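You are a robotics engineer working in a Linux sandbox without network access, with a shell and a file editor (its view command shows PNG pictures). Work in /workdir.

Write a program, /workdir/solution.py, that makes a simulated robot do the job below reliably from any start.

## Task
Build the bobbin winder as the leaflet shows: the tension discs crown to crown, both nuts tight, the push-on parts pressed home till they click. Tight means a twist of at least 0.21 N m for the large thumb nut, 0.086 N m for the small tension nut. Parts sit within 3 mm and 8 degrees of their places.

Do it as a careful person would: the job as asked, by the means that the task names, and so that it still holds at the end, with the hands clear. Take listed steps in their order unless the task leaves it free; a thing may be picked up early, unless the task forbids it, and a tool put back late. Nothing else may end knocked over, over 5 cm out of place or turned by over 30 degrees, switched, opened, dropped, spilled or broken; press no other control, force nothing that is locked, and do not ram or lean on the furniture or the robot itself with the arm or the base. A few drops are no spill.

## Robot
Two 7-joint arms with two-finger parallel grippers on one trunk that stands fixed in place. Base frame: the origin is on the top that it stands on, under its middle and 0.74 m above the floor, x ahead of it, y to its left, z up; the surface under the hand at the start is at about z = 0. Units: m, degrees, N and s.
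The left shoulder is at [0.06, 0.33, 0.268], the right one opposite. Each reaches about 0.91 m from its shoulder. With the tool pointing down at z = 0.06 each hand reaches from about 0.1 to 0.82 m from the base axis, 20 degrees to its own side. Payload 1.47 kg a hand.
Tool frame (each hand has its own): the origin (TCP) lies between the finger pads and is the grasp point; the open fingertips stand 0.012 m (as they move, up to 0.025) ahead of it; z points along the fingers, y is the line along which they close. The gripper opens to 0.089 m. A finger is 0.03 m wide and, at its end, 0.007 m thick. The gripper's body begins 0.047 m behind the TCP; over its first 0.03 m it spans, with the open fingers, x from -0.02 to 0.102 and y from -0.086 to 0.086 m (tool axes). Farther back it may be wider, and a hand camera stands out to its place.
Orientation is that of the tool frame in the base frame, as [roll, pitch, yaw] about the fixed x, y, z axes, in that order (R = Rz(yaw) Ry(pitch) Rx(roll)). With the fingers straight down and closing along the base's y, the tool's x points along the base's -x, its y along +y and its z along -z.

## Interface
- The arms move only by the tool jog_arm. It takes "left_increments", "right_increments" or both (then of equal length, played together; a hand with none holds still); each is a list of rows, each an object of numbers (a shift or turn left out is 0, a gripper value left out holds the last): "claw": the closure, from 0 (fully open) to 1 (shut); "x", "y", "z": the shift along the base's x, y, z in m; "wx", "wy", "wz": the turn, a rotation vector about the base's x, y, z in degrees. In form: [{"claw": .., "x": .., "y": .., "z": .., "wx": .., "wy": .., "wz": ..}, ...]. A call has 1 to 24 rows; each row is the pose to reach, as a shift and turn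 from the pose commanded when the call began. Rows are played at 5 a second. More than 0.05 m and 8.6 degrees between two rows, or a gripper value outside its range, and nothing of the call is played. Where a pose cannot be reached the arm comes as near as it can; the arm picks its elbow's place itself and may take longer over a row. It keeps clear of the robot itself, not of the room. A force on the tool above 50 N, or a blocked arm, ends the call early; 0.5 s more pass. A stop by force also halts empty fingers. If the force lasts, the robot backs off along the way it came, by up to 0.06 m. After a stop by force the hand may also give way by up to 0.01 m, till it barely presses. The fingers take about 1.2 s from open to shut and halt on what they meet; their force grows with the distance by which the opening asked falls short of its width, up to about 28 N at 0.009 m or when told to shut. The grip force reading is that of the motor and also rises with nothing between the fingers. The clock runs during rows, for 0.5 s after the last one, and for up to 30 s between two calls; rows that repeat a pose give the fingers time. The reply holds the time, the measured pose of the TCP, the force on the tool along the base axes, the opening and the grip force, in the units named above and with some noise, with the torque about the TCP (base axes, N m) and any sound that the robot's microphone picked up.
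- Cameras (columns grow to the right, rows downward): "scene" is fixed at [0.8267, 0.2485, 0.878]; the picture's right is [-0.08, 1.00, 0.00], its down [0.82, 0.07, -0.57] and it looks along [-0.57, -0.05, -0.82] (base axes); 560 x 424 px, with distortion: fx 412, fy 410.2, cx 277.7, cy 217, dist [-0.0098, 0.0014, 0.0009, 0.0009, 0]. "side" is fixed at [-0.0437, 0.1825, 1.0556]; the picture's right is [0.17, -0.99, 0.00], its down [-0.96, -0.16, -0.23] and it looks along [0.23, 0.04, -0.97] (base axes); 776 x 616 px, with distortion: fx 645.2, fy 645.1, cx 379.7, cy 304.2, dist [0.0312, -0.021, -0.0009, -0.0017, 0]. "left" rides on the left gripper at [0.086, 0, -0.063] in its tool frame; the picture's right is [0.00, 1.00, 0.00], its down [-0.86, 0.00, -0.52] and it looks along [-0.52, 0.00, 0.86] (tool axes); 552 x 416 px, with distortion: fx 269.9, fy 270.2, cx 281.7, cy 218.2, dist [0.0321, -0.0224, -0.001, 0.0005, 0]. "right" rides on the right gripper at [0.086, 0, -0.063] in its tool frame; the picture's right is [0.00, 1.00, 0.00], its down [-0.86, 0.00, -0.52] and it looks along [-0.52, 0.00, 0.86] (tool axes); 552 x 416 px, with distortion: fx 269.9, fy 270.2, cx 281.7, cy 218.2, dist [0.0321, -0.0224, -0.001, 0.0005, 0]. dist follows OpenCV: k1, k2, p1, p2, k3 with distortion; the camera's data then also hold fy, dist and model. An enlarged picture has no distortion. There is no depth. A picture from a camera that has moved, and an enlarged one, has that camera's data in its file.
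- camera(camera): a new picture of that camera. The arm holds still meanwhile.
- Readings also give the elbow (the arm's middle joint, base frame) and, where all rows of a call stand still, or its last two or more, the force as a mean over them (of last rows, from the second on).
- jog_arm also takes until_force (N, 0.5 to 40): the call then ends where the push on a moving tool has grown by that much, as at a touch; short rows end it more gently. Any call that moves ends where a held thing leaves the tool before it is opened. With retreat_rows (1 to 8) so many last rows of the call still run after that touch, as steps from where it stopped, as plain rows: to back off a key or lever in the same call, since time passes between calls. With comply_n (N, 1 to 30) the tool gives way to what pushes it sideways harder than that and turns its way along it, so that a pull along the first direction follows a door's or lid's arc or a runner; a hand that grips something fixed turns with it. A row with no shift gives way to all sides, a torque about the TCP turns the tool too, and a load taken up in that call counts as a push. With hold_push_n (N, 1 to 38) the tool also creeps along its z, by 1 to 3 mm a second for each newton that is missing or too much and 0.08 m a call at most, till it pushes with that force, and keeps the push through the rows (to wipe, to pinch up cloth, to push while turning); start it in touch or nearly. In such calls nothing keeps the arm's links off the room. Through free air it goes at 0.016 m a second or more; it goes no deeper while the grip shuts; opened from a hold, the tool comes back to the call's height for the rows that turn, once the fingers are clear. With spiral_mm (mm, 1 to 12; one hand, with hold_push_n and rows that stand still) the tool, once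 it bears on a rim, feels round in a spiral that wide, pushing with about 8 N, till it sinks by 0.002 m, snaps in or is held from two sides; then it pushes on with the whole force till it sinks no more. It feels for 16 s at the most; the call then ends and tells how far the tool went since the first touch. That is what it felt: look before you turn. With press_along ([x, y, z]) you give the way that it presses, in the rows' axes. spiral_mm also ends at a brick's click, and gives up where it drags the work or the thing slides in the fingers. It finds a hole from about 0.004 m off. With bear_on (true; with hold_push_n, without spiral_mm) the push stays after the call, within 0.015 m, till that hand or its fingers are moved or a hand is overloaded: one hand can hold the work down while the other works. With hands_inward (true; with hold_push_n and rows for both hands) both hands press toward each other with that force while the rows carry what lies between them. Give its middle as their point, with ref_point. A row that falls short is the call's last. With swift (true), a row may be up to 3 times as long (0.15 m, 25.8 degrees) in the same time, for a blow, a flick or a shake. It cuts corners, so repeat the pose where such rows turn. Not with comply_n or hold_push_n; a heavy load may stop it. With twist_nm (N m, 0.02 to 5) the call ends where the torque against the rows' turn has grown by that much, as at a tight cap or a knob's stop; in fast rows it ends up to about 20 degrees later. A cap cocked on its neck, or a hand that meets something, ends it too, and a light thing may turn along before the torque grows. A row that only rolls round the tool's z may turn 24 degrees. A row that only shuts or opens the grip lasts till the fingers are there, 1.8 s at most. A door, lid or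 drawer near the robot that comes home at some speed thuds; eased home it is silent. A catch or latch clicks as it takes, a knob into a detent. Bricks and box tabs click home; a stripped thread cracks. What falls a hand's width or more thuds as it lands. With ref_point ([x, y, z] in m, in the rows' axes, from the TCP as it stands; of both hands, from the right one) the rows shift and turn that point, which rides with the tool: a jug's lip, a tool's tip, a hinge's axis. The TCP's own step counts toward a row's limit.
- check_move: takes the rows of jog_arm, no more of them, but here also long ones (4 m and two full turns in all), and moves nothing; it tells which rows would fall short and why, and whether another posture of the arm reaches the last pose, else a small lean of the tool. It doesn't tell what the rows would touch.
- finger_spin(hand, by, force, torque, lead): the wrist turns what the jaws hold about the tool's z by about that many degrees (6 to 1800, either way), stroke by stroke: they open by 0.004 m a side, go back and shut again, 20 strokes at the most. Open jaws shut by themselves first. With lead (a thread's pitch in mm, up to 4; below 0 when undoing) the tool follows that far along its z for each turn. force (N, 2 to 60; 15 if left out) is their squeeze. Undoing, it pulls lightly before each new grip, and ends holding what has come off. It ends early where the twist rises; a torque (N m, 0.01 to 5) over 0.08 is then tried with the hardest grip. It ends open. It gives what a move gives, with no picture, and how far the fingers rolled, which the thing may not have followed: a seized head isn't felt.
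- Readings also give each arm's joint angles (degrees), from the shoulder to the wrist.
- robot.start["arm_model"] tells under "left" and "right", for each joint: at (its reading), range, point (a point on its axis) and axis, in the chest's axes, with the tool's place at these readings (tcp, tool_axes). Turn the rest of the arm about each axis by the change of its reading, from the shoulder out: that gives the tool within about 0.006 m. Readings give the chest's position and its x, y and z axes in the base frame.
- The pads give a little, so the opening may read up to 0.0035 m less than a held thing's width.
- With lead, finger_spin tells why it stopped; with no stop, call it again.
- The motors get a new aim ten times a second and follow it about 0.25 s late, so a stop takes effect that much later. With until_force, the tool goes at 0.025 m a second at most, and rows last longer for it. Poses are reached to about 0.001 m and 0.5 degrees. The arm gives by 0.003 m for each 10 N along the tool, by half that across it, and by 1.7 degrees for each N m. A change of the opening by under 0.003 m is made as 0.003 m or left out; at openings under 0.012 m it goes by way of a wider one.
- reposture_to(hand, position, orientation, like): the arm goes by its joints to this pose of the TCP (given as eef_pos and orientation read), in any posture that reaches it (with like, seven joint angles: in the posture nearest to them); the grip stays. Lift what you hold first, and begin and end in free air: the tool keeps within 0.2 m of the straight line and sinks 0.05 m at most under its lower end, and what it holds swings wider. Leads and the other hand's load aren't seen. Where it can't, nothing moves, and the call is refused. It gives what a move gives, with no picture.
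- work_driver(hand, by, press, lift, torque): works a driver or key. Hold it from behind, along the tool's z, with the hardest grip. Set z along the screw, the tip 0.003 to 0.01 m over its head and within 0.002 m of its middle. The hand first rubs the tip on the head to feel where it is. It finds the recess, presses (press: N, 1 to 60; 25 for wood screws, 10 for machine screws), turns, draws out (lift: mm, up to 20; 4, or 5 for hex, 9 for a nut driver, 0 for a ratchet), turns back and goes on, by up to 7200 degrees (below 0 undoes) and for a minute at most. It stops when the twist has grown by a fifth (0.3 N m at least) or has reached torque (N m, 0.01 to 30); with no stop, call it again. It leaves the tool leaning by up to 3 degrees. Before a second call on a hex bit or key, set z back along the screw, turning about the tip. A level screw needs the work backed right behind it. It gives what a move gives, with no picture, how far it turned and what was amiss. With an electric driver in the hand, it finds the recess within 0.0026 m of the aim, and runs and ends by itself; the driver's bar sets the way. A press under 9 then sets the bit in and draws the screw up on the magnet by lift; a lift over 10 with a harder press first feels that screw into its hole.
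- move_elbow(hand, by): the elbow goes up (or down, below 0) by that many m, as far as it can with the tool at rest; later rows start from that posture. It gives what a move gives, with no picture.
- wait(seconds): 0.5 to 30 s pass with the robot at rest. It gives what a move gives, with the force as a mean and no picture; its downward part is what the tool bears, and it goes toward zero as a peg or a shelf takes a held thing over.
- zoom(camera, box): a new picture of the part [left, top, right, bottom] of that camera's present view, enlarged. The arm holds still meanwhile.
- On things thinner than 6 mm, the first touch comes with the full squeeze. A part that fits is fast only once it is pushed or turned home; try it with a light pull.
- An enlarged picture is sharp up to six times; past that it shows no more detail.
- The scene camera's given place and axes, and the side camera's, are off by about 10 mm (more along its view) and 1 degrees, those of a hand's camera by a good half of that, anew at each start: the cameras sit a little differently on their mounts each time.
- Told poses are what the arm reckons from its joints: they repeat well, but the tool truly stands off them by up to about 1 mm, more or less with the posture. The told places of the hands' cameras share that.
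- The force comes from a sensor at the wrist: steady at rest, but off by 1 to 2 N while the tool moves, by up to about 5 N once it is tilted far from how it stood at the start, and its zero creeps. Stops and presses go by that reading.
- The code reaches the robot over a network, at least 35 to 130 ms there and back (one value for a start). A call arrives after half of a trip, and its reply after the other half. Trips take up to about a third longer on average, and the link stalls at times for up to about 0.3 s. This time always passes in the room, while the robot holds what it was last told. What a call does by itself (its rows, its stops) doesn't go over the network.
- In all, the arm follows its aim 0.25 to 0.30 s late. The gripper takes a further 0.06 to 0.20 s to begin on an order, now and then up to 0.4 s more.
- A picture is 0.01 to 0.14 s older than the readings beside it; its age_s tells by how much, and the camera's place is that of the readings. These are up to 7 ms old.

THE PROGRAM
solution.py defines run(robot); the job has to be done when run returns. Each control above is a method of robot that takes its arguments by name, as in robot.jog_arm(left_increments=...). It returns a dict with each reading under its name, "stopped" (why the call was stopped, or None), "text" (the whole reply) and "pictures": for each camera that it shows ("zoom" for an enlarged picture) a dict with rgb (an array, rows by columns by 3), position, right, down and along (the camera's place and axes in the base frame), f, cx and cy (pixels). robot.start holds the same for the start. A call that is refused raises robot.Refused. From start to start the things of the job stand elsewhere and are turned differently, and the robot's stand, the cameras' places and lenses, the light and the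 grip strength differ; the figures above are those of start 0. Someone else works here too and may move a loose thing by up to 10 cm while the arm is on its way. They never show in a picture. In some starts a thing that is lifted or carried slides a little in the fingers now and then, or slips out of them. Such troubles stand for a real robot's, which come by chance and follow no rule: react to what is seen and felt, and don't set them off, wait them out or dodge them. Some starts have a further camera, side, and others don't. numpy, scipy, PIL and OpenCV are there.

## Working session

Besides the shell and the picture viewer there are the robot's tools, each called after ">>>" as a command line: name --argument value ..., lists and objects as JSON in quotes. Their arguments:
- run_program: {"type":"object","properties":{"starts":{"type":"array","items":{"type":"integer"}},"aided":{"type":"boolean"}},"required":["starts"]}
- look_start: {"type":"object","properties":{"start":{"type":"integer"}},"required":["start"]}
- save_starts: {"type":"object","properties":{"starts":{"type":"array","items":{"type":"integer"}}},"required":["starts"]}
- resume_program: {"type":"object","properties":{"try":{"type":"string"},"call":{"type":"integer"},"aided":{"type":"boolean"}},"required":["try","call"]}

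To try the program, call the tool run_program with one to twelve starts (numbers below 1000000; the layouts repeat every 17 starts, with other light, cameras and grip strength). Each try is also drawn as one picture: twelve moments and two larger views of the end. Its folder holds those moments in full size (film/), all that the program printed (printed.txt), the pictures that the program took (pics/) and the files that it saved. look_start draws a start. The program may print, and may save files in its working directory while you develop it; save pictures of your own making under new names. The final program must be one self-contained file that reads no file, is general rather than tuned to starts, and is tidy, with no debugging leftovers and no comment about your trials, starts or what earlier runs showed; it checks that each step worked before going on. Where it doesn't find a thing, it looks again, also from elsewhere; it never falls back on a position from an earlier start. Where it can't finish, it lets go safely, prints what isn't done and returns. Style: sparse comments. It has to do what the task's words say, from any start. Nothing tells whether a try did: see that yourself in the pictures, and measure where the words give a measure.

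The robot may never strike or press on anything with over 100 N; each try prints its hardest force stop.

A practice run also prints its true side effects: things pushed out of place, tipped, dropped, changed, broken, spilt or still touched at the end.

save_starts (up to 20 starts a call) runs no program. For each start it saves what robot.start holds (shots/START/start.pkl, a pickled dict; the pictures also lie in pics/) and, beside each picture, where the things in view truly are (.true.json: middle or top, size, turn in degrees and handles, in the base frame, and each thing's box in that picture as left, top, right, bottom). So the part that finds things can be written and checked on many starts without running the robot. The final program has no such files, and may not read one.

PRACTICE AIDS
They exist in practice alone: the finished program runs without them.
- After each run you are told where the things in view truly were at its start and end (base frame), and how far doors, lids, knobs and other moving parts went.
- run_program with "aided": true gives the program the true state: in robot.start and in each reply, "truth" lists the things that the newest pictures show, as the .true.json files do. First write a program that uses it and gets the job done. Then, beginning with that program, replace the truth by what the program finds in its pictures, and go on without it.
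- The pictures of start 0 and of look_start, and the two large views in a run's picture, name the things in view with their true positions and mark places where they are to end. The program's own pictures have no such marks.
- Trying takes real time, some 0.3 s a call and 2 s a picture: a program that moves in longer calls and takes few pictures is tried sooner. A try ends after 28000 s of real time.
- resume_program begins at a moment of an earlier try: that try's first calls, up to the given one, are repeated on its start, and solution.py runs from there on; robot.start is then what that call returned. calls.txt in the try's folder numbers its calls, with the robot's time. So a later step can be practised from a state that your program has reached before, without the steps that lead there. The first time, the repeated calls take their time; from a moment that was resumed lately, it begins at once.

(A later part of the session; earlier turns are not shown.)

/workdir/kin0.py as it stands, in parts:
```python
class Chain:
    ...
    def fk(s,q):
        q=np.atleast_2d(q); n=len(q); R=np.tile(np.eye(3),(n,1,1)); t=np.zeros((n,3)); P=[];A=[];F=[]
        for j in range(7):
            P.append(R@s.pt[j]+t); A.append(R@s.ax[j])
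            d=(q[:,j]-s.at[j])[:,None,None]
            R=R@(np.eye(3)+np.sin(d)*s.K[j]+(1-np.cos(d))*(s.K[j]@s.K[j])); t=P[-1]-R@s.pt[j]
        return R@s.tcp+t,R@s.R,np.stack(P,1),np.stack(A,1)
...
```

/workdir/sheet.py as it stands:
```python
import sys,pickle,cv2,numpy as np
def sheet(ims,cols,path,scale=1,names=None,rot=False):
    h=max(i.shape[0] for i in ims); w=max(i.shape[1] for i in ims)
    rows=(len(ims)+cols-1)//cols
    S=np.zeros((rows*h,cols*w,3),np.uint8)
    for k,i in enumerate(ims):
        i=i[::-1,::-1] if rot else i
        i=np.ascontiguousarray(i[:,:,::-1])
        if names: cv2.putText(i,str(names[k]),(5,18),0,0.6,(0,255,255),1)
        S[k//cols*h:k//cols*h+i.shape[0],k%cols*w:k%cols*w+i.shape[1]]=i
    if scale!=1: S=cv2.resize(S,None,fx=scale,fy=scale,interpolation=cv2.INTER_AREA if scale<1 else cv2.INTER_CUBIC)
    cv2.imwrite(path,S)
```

View /workdir/v/scene0.png

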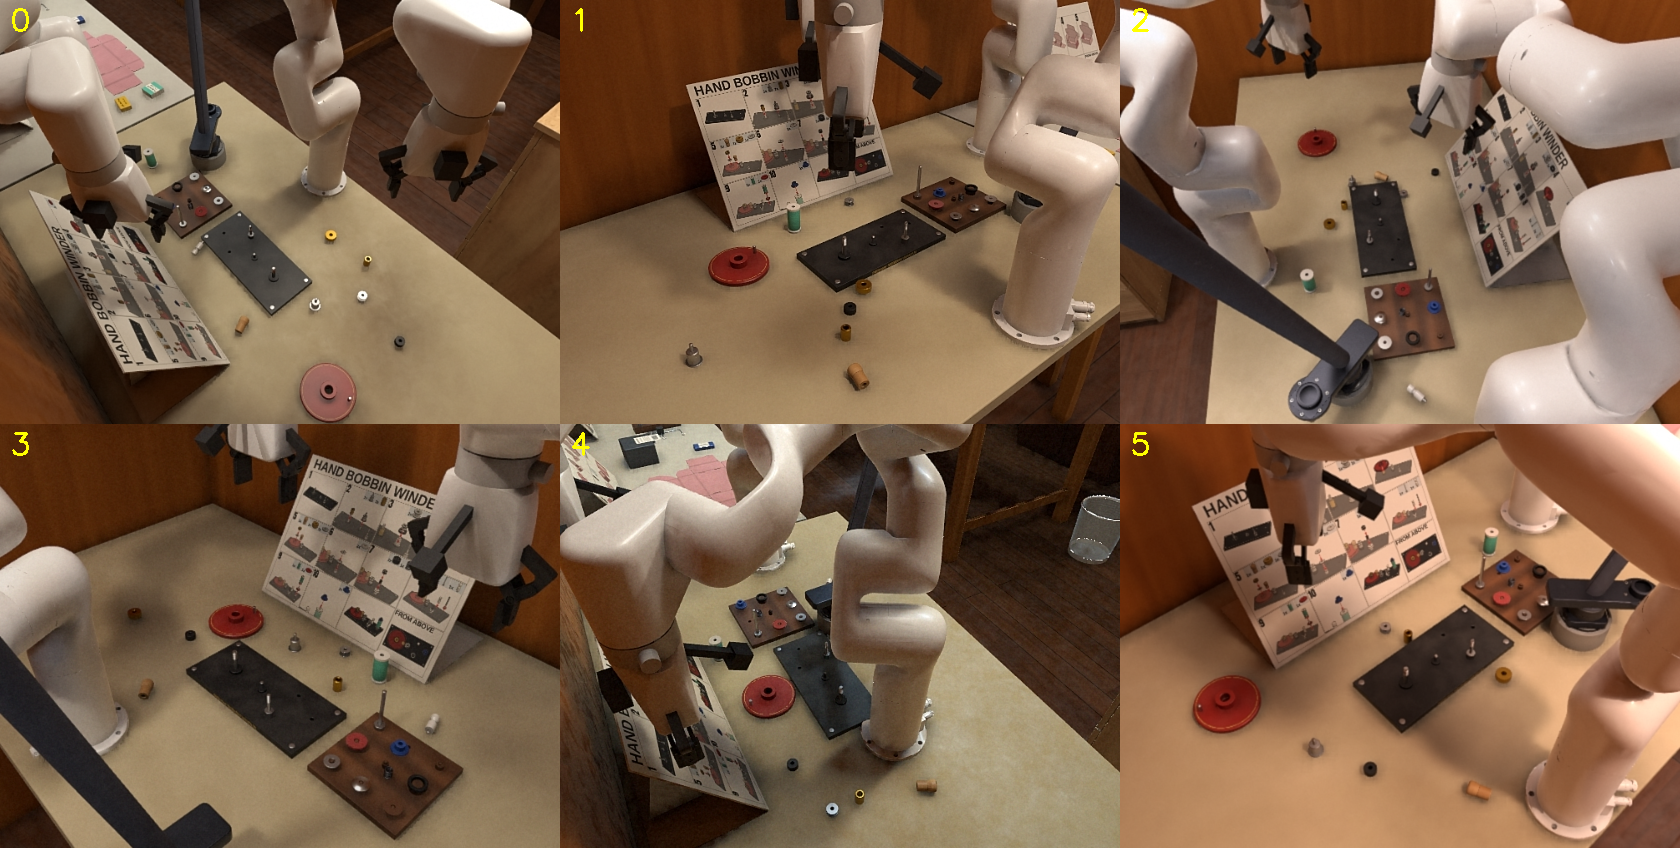

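```bash
cd /workdir && python3 -c "
import pickle,cv2
from sheet import sheet
o=pickle.load(open('runs/003_start3/out.pkl','rb'))
sheet([o[f'leaf{i}{j}']['rgb'] for i in range(3) for j in range(3)],3,'v/a.png')
o4=pickle.load(open('runs/004_start3/out.pkl','rb'))
ims=[o[k]['rgb'] for k in list(o)[12:]]+[o4[k]['rgb'] for k in o4]
sheet(ims,6,'v/b.png',scale=0.55,names=list(o)[12:]+list(o4))
"; cat shots/3/pics/*scene*.true.json | head -50; ls shots/3/pics
```

```text
{"time_s": 0.0, "things": [{"name": "axle bush", "centre": [0.417, 0.122, 0.012], "size": [0.016, 0.015, 0.024], "yaw": 162.0, "tilt": 0, "foot_top_z": [0.0, 0.024], "box": [332, 252, 343, 269]}, {"name": "drive wheel", "centre": [0.417, 0.393, 0.013], "size": [0.11, 0.11, 0.026], "yaw": -12.0, "tilt": 0, "foot_top_z": [0.0, 0.026], "box": [208, 180, 263, 215]}, {"name": "flat washer", "centre": [0.28, 0.01, 0.021], "size": [0.025, 0.024, 0.002], "yaw": -90.0, "tilt": 0, "foot_top_z": [0.02, 0.023], "box": [323, 330, 341, 345]}, {"name": "bobbin spindle", "centre": [0.445, 0.254, 0.018], "size": [0.025, 0.024, 0.036], "yaw": 60.0, "tilt": 0, "foot_top_z": [0.0, 0.036], "box": [288, 209, 301, 229]}, {"name": "steel bobbin", "centre": [0.501, 0.179, 0.006], "size": [0.02, 0.019, 0.012], "yaw": -55.0, "tilt": 0, "foot_top_z": [0.0, 0.012], "box": [339, 222, 351, 233]}, {"name": "tension disc", "centre": [0.28, -0.045, 0.022], "size": [0.026, 0.025, 0.004], "yaw": -90.0, "tilt": 0, "foot_top_z": [0.02, 0.024], "box": [351, 352, 371, 368]}, {"name": "tension disc", "centre": [0.28, -0.1, 0.022], "size": [0.026, 0.025, 0.004], "yaw": -90.0, "tilt": 180, "foot_top_z": [0.02, 0.024], "box": [383, 375, 403, 392]}, {"name": "tension spring", "centre": [0.324, -0.058, 0.019], "size": [0.013, 0.013, 0.014], "yaw": -79.0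, "tilt": 0, "foot_top_z": [0.012, 0.026], "box": [383, 342, 393, 355]}, {"name": "felt pad", "centre": [0.335, 0.01, 0.022], "size": [0.032, 0.03, 0.004], "yaw": -90.0, "tilt": 0, "foot_top_z": [0.02, 0.024], "box": [346, 309, 367, 326]}, {"name": "mint thread spool", "centre": [0.489, 0.089, 0.028], "size": [0.027, 0.027, 0.056], "yaw": 119.0, "tilt": 0, "foot_top_z": [0.0, 0.056], "box": [371, 226, 390, 261]}, {"name": "large thumb nut", "centre": [0.281, 0.552, 0.008], "size": [0.028, 0.027, 0.015], "yaw": -81.0, "tilt": 0, "foot_top_z": [0.0, 0.015], "box": [127, 184, 142, 196]}, {"name": "crank knob", "centre": [0.174, 0.341, 0.01], "size": [0.021, 0.021, 0.034], "yaw": -138.0, "tilt": 86, "foot_top_z": [-0.001, 0.022], "box": [138, 255, 154, 275]}, {"name": "rubber tyre", "centre": [0.335, -0.1, 0.024], "size": [0.028, 0.028, 0.008], "yaw": -90.0, "tilt": 0, "foot_top_z": [0.02, 0.028], "box": [407, 350, 428, 369]}, {"name": "small tension nut", "centre": [0.322, 0.416, 0.006], "size": [0.021, 0.02, 0.012], "yaw": -7.0, "tilt": 0, "foot_top_z": [0.0, 0.012], "box": [185, 206, 196, 217]}, {"name": "guide post", "centre": [0.459, -0.041, 0.007], "size": [0.014, 0.014, 0.042], "yaw": 17.0, "tilt": 90, "foot_top_z": [0.0, 0.014], "box": [425, 290, 440, 310]}, {"name": "spool pin", "centre": [0.39, 0.01, 0.047], "size": [0.018, 0.018, 0.086], "yaw": -90.0, "tilt": 0, "foot_top_z": [0.004, 0.09], "box": [373, 265, 387, 308]}]}000_left.json
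000_left.png
000_left.true.json
000_right.json
000_right.png
000_right.true.json
000_scene.json
000_scene.png
000_scene.true.json
000_side.json
000_side.png
000_side.true.json
```

View /workdir/v/a.png

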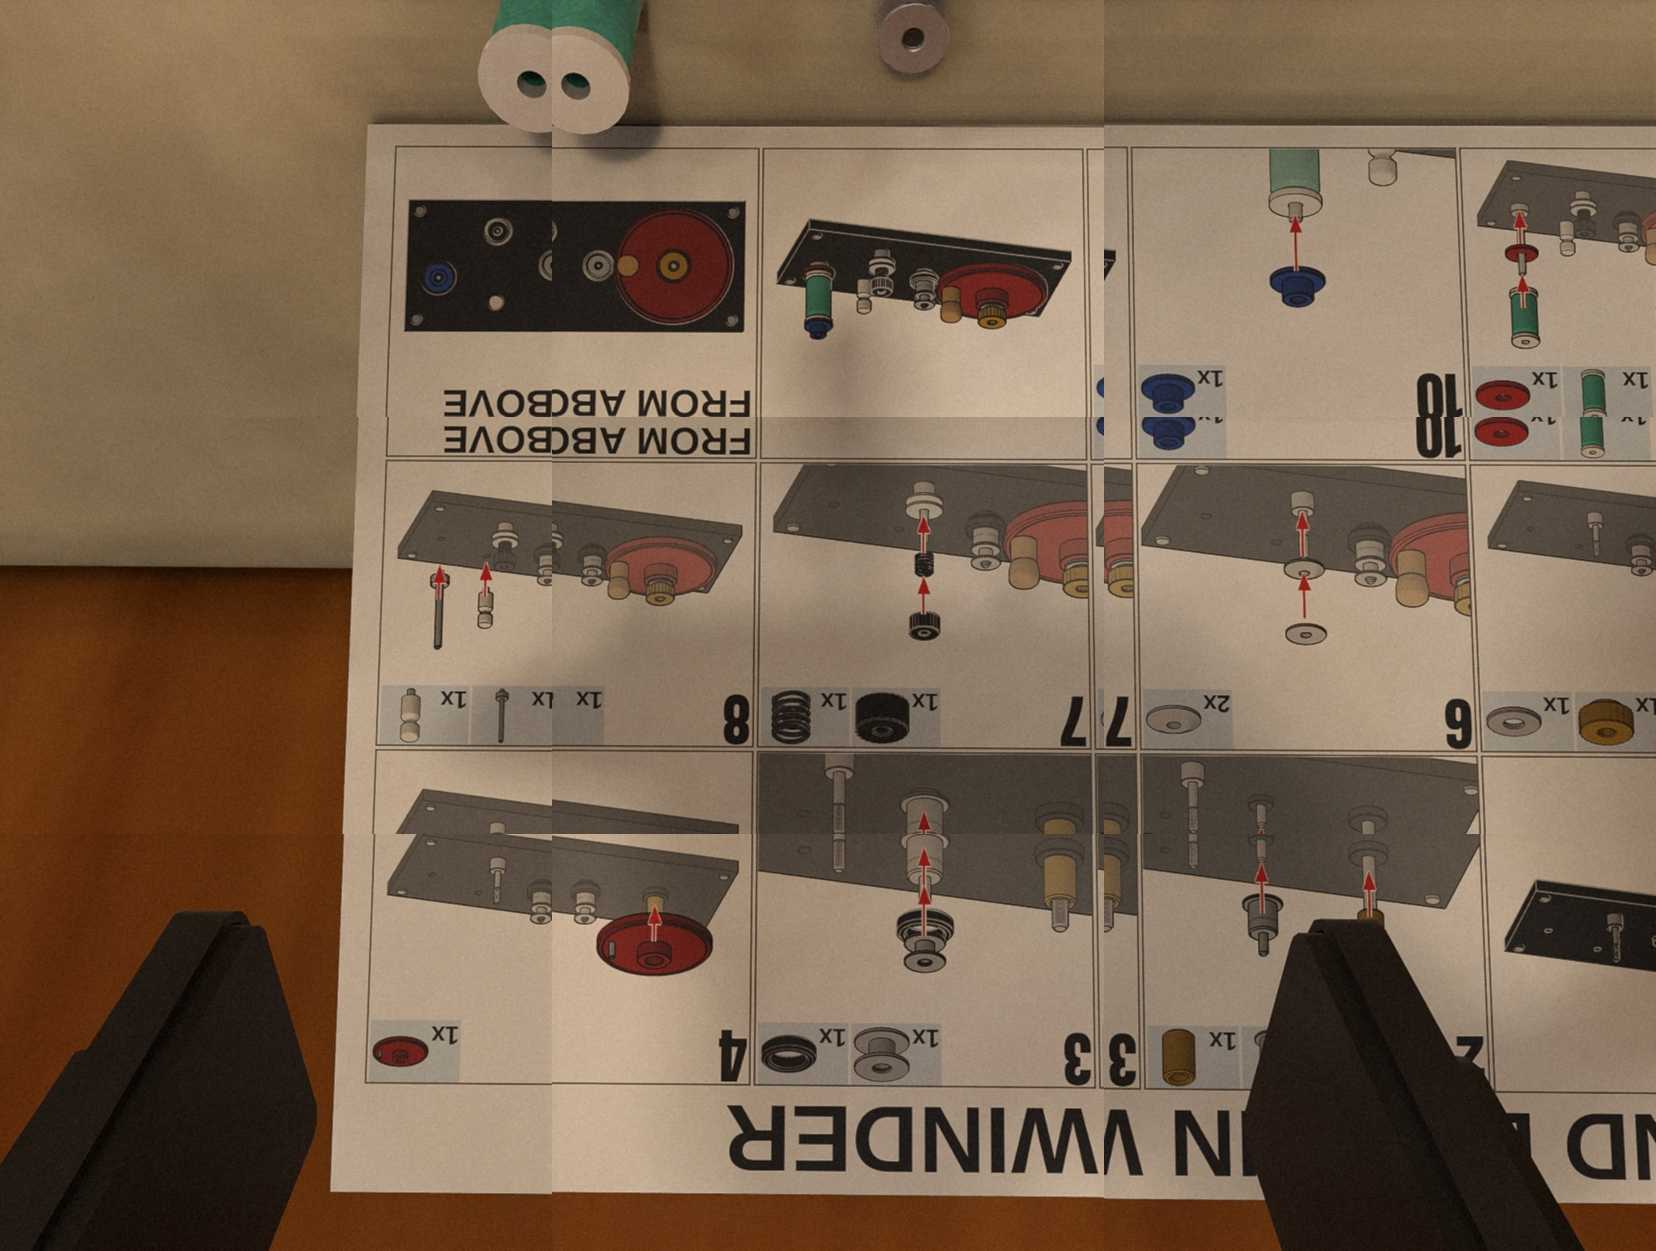

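View /workdir/v/b.png

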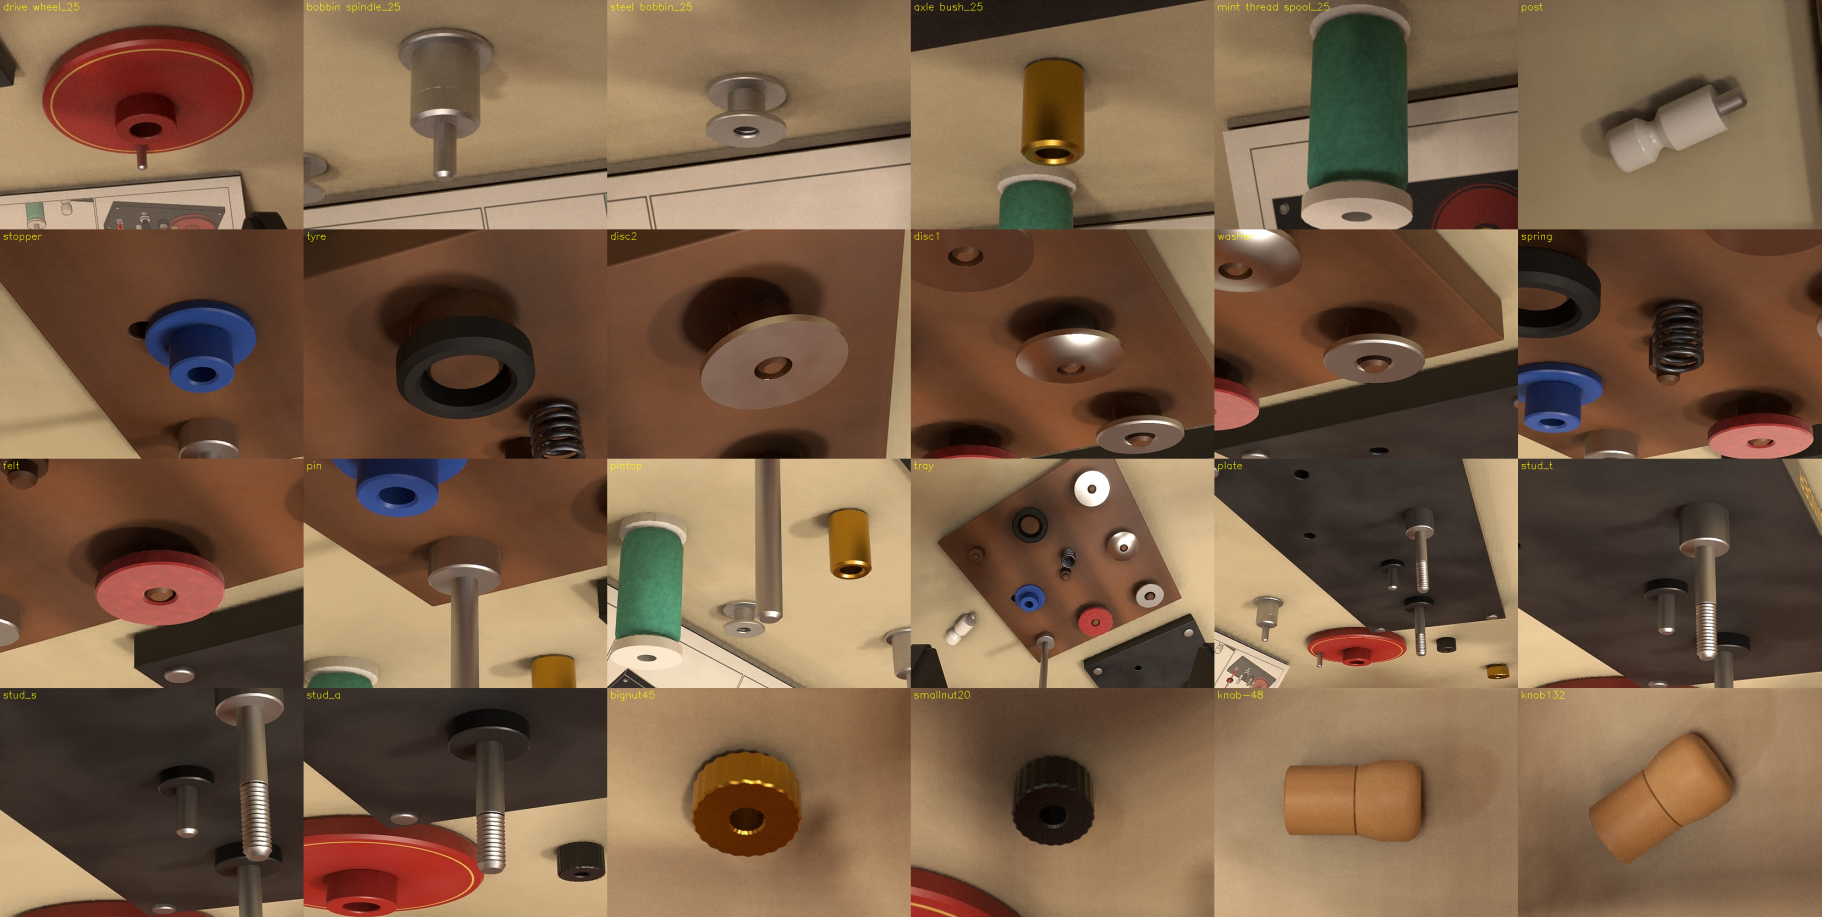

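```bash
cd /workdir && mkdir -p src && python3 - <<'E'
import pickle,numpy as np
from scipy.spatial.transform import Rotation as Rot
exec(open('kin0.py').read())
np.set_printoptions(precision=3,suppress=True,linewidth=150)
for i in (0,7):
  s=pickle.load(open(f'shots/{i}/start.pkl','rb'))
  for h in ('left','right'):
    tp,tR,P,A=Chain(s,h).fk(np.zeros(7)); print(h,tp,tR[0].round(2).tolist(),np.c_[P[0],A[0]],sep='\n')
for i in range(17):
  s=pickle.load(open(f'shots/{i}/start.pkl','rb'))
  print(i,np.array(s['left_joint angles']),np.array(s['right_joint angles']),s['chest position'],s['arm_model']['left']['point'][0],list(s['pictures']))
E
```

```text
left
[[-0.041  0.33   1.15 ]]
[[-1.0, -0.0, -0.0], [0.0, -1.0, -0.0], [-0.0, -0.0, 1.0]]
[[ 0.06   0.33   0.268  0.     0.    -1.   ]
 [ 0.06   0.33   0.268 -0.     1.     0.   ]
 [ 0.06   0.33   0.561  0.    -0.    -1.   ]
 [ 0.113  0.33   0.561  0.     1.     0.   ]
 [ 0.035  0.33   0.904  0.    -0.    -1.   ]
 [ 0.035  0.33   0.904  0.     1.     0.   ]
 [-0.041  0.33   1.001  0.     0.    -1.   ]]
right
[[-0.041 -0.33   1.15 ]]
[[-1.0, 0.0, 0.0], [-0.0, -1.0, 0.0], [0.0, 0.0, 1.0]]
[[ 0.06  -0.33   0.268  0.     0.     1.   ]
 [ 0.06  -0.33   0.268  0.     1.     0.   ]
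 [ 0.06  -0.33   0.561  0.     0.     1.   ]
 [ 0.113 -0.33   0.561  0.     1.    -0.   ]
 [ 0.035 -0.33   0.904  0.     0.     1.   ]
 [ 0.035 -0.33   0.904  0.     1.    -0.   ]
 [-0.041 -0.33   1.001  0.     0.     1.   ]]
left
[[-0.041  0.33   1.15 ]]
[[-1.0, -0.0, 0.0], [0.0, -1.0, -0.0], [0.0, -0.0, 1.0]]
[[ 0.06   0.33   0.268  0.     0.    -1.   ]
 [ 0.06   0.33   0.268  0.     1.     0.   ]
 [ 0.06   0.33   0.561 -0.     0.    -1.   ]
 [ 0.113  0.33   0.561  0.     1.     0.   ]
 [ 0.035  0.33   0.904 -0.     0.    -1.   ]
 [ 0.035  0.33   0.904  0.     1.     0.   ]
 [-0.041  0.33   1.001 -0.     0.    -1.   ]]
right
[[-0.041 -0.33   1.15 ]]
[[-1.0, 0.0, -0.0], [-0.0, -1.0, 0.0], [-0.0, 0.0, 1.0]]
[[ 0.06  -0.33   0.268  0.     0.     1.   ]
 [ 0.06  -0.33   0.268 -0.     1.     0.   ]
 [ 0.06  -0.33   0.561 -0.     0.     1.   ]
 [ 0.113 -0.33   0.561 -0.     1.    -0.   ]
 [ 0.035 -0.33   0.904  0.     0.     1.   ]
 [ 0.035 -0.33   0.904 -0.     1.    -0.   ]
 [-0.041 -0.33   1.001 -0.     0.     1.   ]]
0 [-47.1 -27.3  18.9 120.8   8.6  85.3 149.1] [  28.     6.6   10.9   96.6   -1.3   76.9 -140.9] [0.0002, 0.0001, 0.268] [0.06, 0.33, 0.0] ['scene', 'right', 'left', 'side']
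1 [-50.5 -39.8  26.  131.2  16.3  85.7 148.8] [  27.7    6.1   11.    97.4   -1.2   76.5 -141.1] [0.0, -0.0001, 0.268] [0.06, 0.33, 0.0] ['scene', 'right', 'left', 'side']
2 [-42.8 -20.1  19.1 126.6   6.7  72.7 153.1] [  46.6    4.7    2.8   99.5   -0.2   75.9 -130.5] [0.0, -0.0002, 0.2681] [0.06, 0.33, 0.0] ['scene', 'right', 'left', 'side']
3 [  66.5  -39.4  -37.5  124.3  -22.7   89.  -143.6] [  43.9  -14.    -5.7  120.2   -1.5   73.8 -141.3] [0.0, -0.0002, 0.2679] [0.06, 0.33, 0.0] ['scene', 'right', 'left', 'side']
4 [-57.3 -36.2  44.4 130.6  24.9  78.3 155.5] [  28.4    7.8   11.4   89.5   -1.6   82.7 -139.9] [-0.0001, -0.0, 0.2679] [0.06, 0.33, 0.0] ['scene', 'right', 'left', 'side']
5 [  41.9   -7.8  -12.9  116.7   -1.8   71.  -150.3] [  65.5  -25.1  -37.3  122.8  -15.2   78.1 -145.9] [-0.0, 0.0001, 0.2681] [0.06, 0.33, 0.0] ['scene', 'right', 'left', 'side']
6 [-35.6 -20.9  21.4 123.8   7.7  75.8 162.7] [  26.9    6.8   12.1   89.5   -1.5   83.9 -140.9] [-0.0001, -0.0, 0.2679] [0.06, 0.33, 0.0] ['scene', 'right', 'left', 'side']
7 [  66.2  -39.9  -44.3  121.2  -26.6   89.7 -150.6] [  35.   -11.2    3.8  115.1    0.8   76.1 -141.4] [0.0001, 0.0, 0.2681] [0.06, 0.33, 0.0] ['scene', 'right', 'left', 'side']
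8 [-50.9 -39.3  25.9 128.6  15.9  87.8 149.1] [  30.9    9.     9.8   92.4   -1.6   78.6 -139.1] [0.0001, 0.0001, 0.2681] [0.06, 0.33, 0.0] ['scene', 'right', 'left', 'side']
9 [  39.   -32.6   -9.2  123.2   -4.9   89.  -148.8] [  47.9  -15.4   -9.6  111.    -2.5   84.1 -141.1] [-0.0001, -0.0001, 0.2681] [0.06, 0.33, 0.0] ['scene', 'right', 'left', 'side']
10 [-45.2 -20.3  15.2 127.7   5.5  71.9 147.4] [  44.6    4.5    4.8   97.6   -0.4   77.9 -130.6] [-0.0002, -0.0, 0.2679] [0.06, 0.33, 0.0] ['scene', 'right', 'left', 'side']
11 [  75.6  -40.8  -44.4  127.3  -27.3   84.8 -138.3] [  46.   -15.9   -8.3  118.9   -2.3   76.9 -141.5] [-0.0002, 0.0002, 0.2681] [0.06, 0.33, 0.0] ['scene', 'right', 'left', 'side']
12 [-59.4 -23.6  43.2 128.2  17.   70.3 155.4] [   4.9   14.7   31.1   94.2   -7.8   73.3 -142.6] [0.0001, 0.0001, 0.2679] [0.06, 0.33, 0.0] ['scene', 'right', 'left', 'side']
13 [  36.2  -38.   -20.6  132.1  -12.6   84.3 -158.9] [  37.5   -7.4    3.8  112.     0.5   75.4 -138.8] [-0.0, -0.0, 0.2679] [0.06, 0.33, 0.0] ['scene', 'right', 'left', 'side']
14 [-33.8 -19.4  13.3 115.2   4.4  83.8 158.3] [  29.5    7.6    9.9   87.6   -1.3   85.  -140.6] [-0.0, -0.0, 0.2681] [0.06, 0.33, 0.0] ['scene', 'right', 'left', 'side']
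15 [  89.7  -45.7  -55.1  130.3  -36.3   82.  -129.4] [  53.   -17.4  -14.4  111.4   -4.3   85.4 -140.5] [0.0, -0.0001, 0.268] [0.06, 0.33, 0.0] ['scene', 'right', 'left', 'side']
16 [-52.8 -40.   29.7 132.5  18.7  83.9 148.7] [  30.8   10.4   11.    94.6   -2.1   75.2 -137.9] [-0.0, 0.0, 0.2679] [0.06, 0.33, 0.0] ['scene', 'right', 'left', 'side']
```

```bash
cd /workdir && python3 -c "
import pickle,cv2
from sheet import sheet
o=pickle.load(open('runs/006_start3/out.pkl','rb'))
sheet([o[k]['rgb'] for k in ('mast0','mast1','mast2','grip0_0','grip0_0.7','grip90_0.7')],3,'v/a.png',rot=True)
"; cat dev/ba2.py
```

```text
from meas import *
np.set_printoptions(precision=2,suppress=True,linewidth=150)
o=pickle.load(open('/workdir/runs/005_start3/out.pkl','rb'))
vs={k:V(p) for k,p in o.items() if not k.startswith('fing')}
o4=pickle.load(open('/workdir/runs/004_start3/out.pkl','rb'))
for k in ('plate','stud_t','stud_s','stud_a'): vs[k]=V(o4[k],'right')
b=pickle.load(open('ba0.pkl','rb'))
P=dict(su=124.3,sv=51.1,sr=5,sh=1,ax=-69.3,ay=0,px=0,py=0,tx=52,ty=-32,gx=52,gy=35,hx=105,hy=12,hr=3.2,
 ar=11,ah=5,aR=4,aH=42,pr=8,ph=4,pR=3,pH=17,tr=7,th=11,tR=3,tH=45,off=0)
names=list(P); keys=list(vs)
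def stud(r,h,R,H,c): return [(0,0),(r,0),(r,h-0.5),(r-0.5,h),(R,h),(R,H-c),(R-c,H),(0,H)]
def build(x):
    d=dict(zip(names,x[16:16+len(names)])); R=rv([0,0,x[15]*0.01-np.pi/2]); p=x[12:15]; out=[]; e=x[16+len(names):].reshape(-1,3)
    for i,k in enumerate(keys):
        v=vs[k]; v.set(x[:6] if v.hand=='left' else x[6:12],d['off']); v.p=v.p+e[i]
        it=[([(0,0),(d['sr'],0),(d['sr'],d['sh']*.5),(d['sr']-0.8,d['sh']),(0,d['sh'])],(a*d['su'],b*d['sv'])) for a in (-1,1) for b in (-1,1)]
        it+=[([(0,-0.01),(d['hr'],-0.01),(d['hr'],0),(0,0)],q) for q in ((d['gx'],d['gy']),(d['hx'],d['hy']))]
        it+=[(stud(d['ar'],d['ah'],d['aR'],d['aH'],1.5),(d['ax'],d['ay'])),(stud(d['pr'],d['ph'],d['pR'],d['pH'],1.0),(d['px'],d['py'])),(stud(d['tr'],d['th'],d['tR'],d['tH'],1.3),(d['tx'],d['ty']))]
        out+=[(v,pr,R,p+R@[q[0],q[1],0]) for pr,q in it]
    return out
x0=np.r_[b[:12],313.7,199.3,11.7,0,list(P.values()),np.zeros(3*len(keys))]
sig=np.r_[np.full(16+len(names),10.),np.full(3*len(keys),0.01)]
x,ims=fit(build,x0,[16,12,8,6,4,3,2,2],sig,True)
print(x[:6],x[6:12],x[12:16],{k:round(float(v),2) for k,v in zip(names,x[16:])},x[16+len(names):].reshape(-1,3).T,sep='\n')
pickle.dump(x,open('ba2.pkl','wb'))
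sheet([ims[i] for i in (0,10,17,18,19,20)],3,'/workdir/v/a.png')
```

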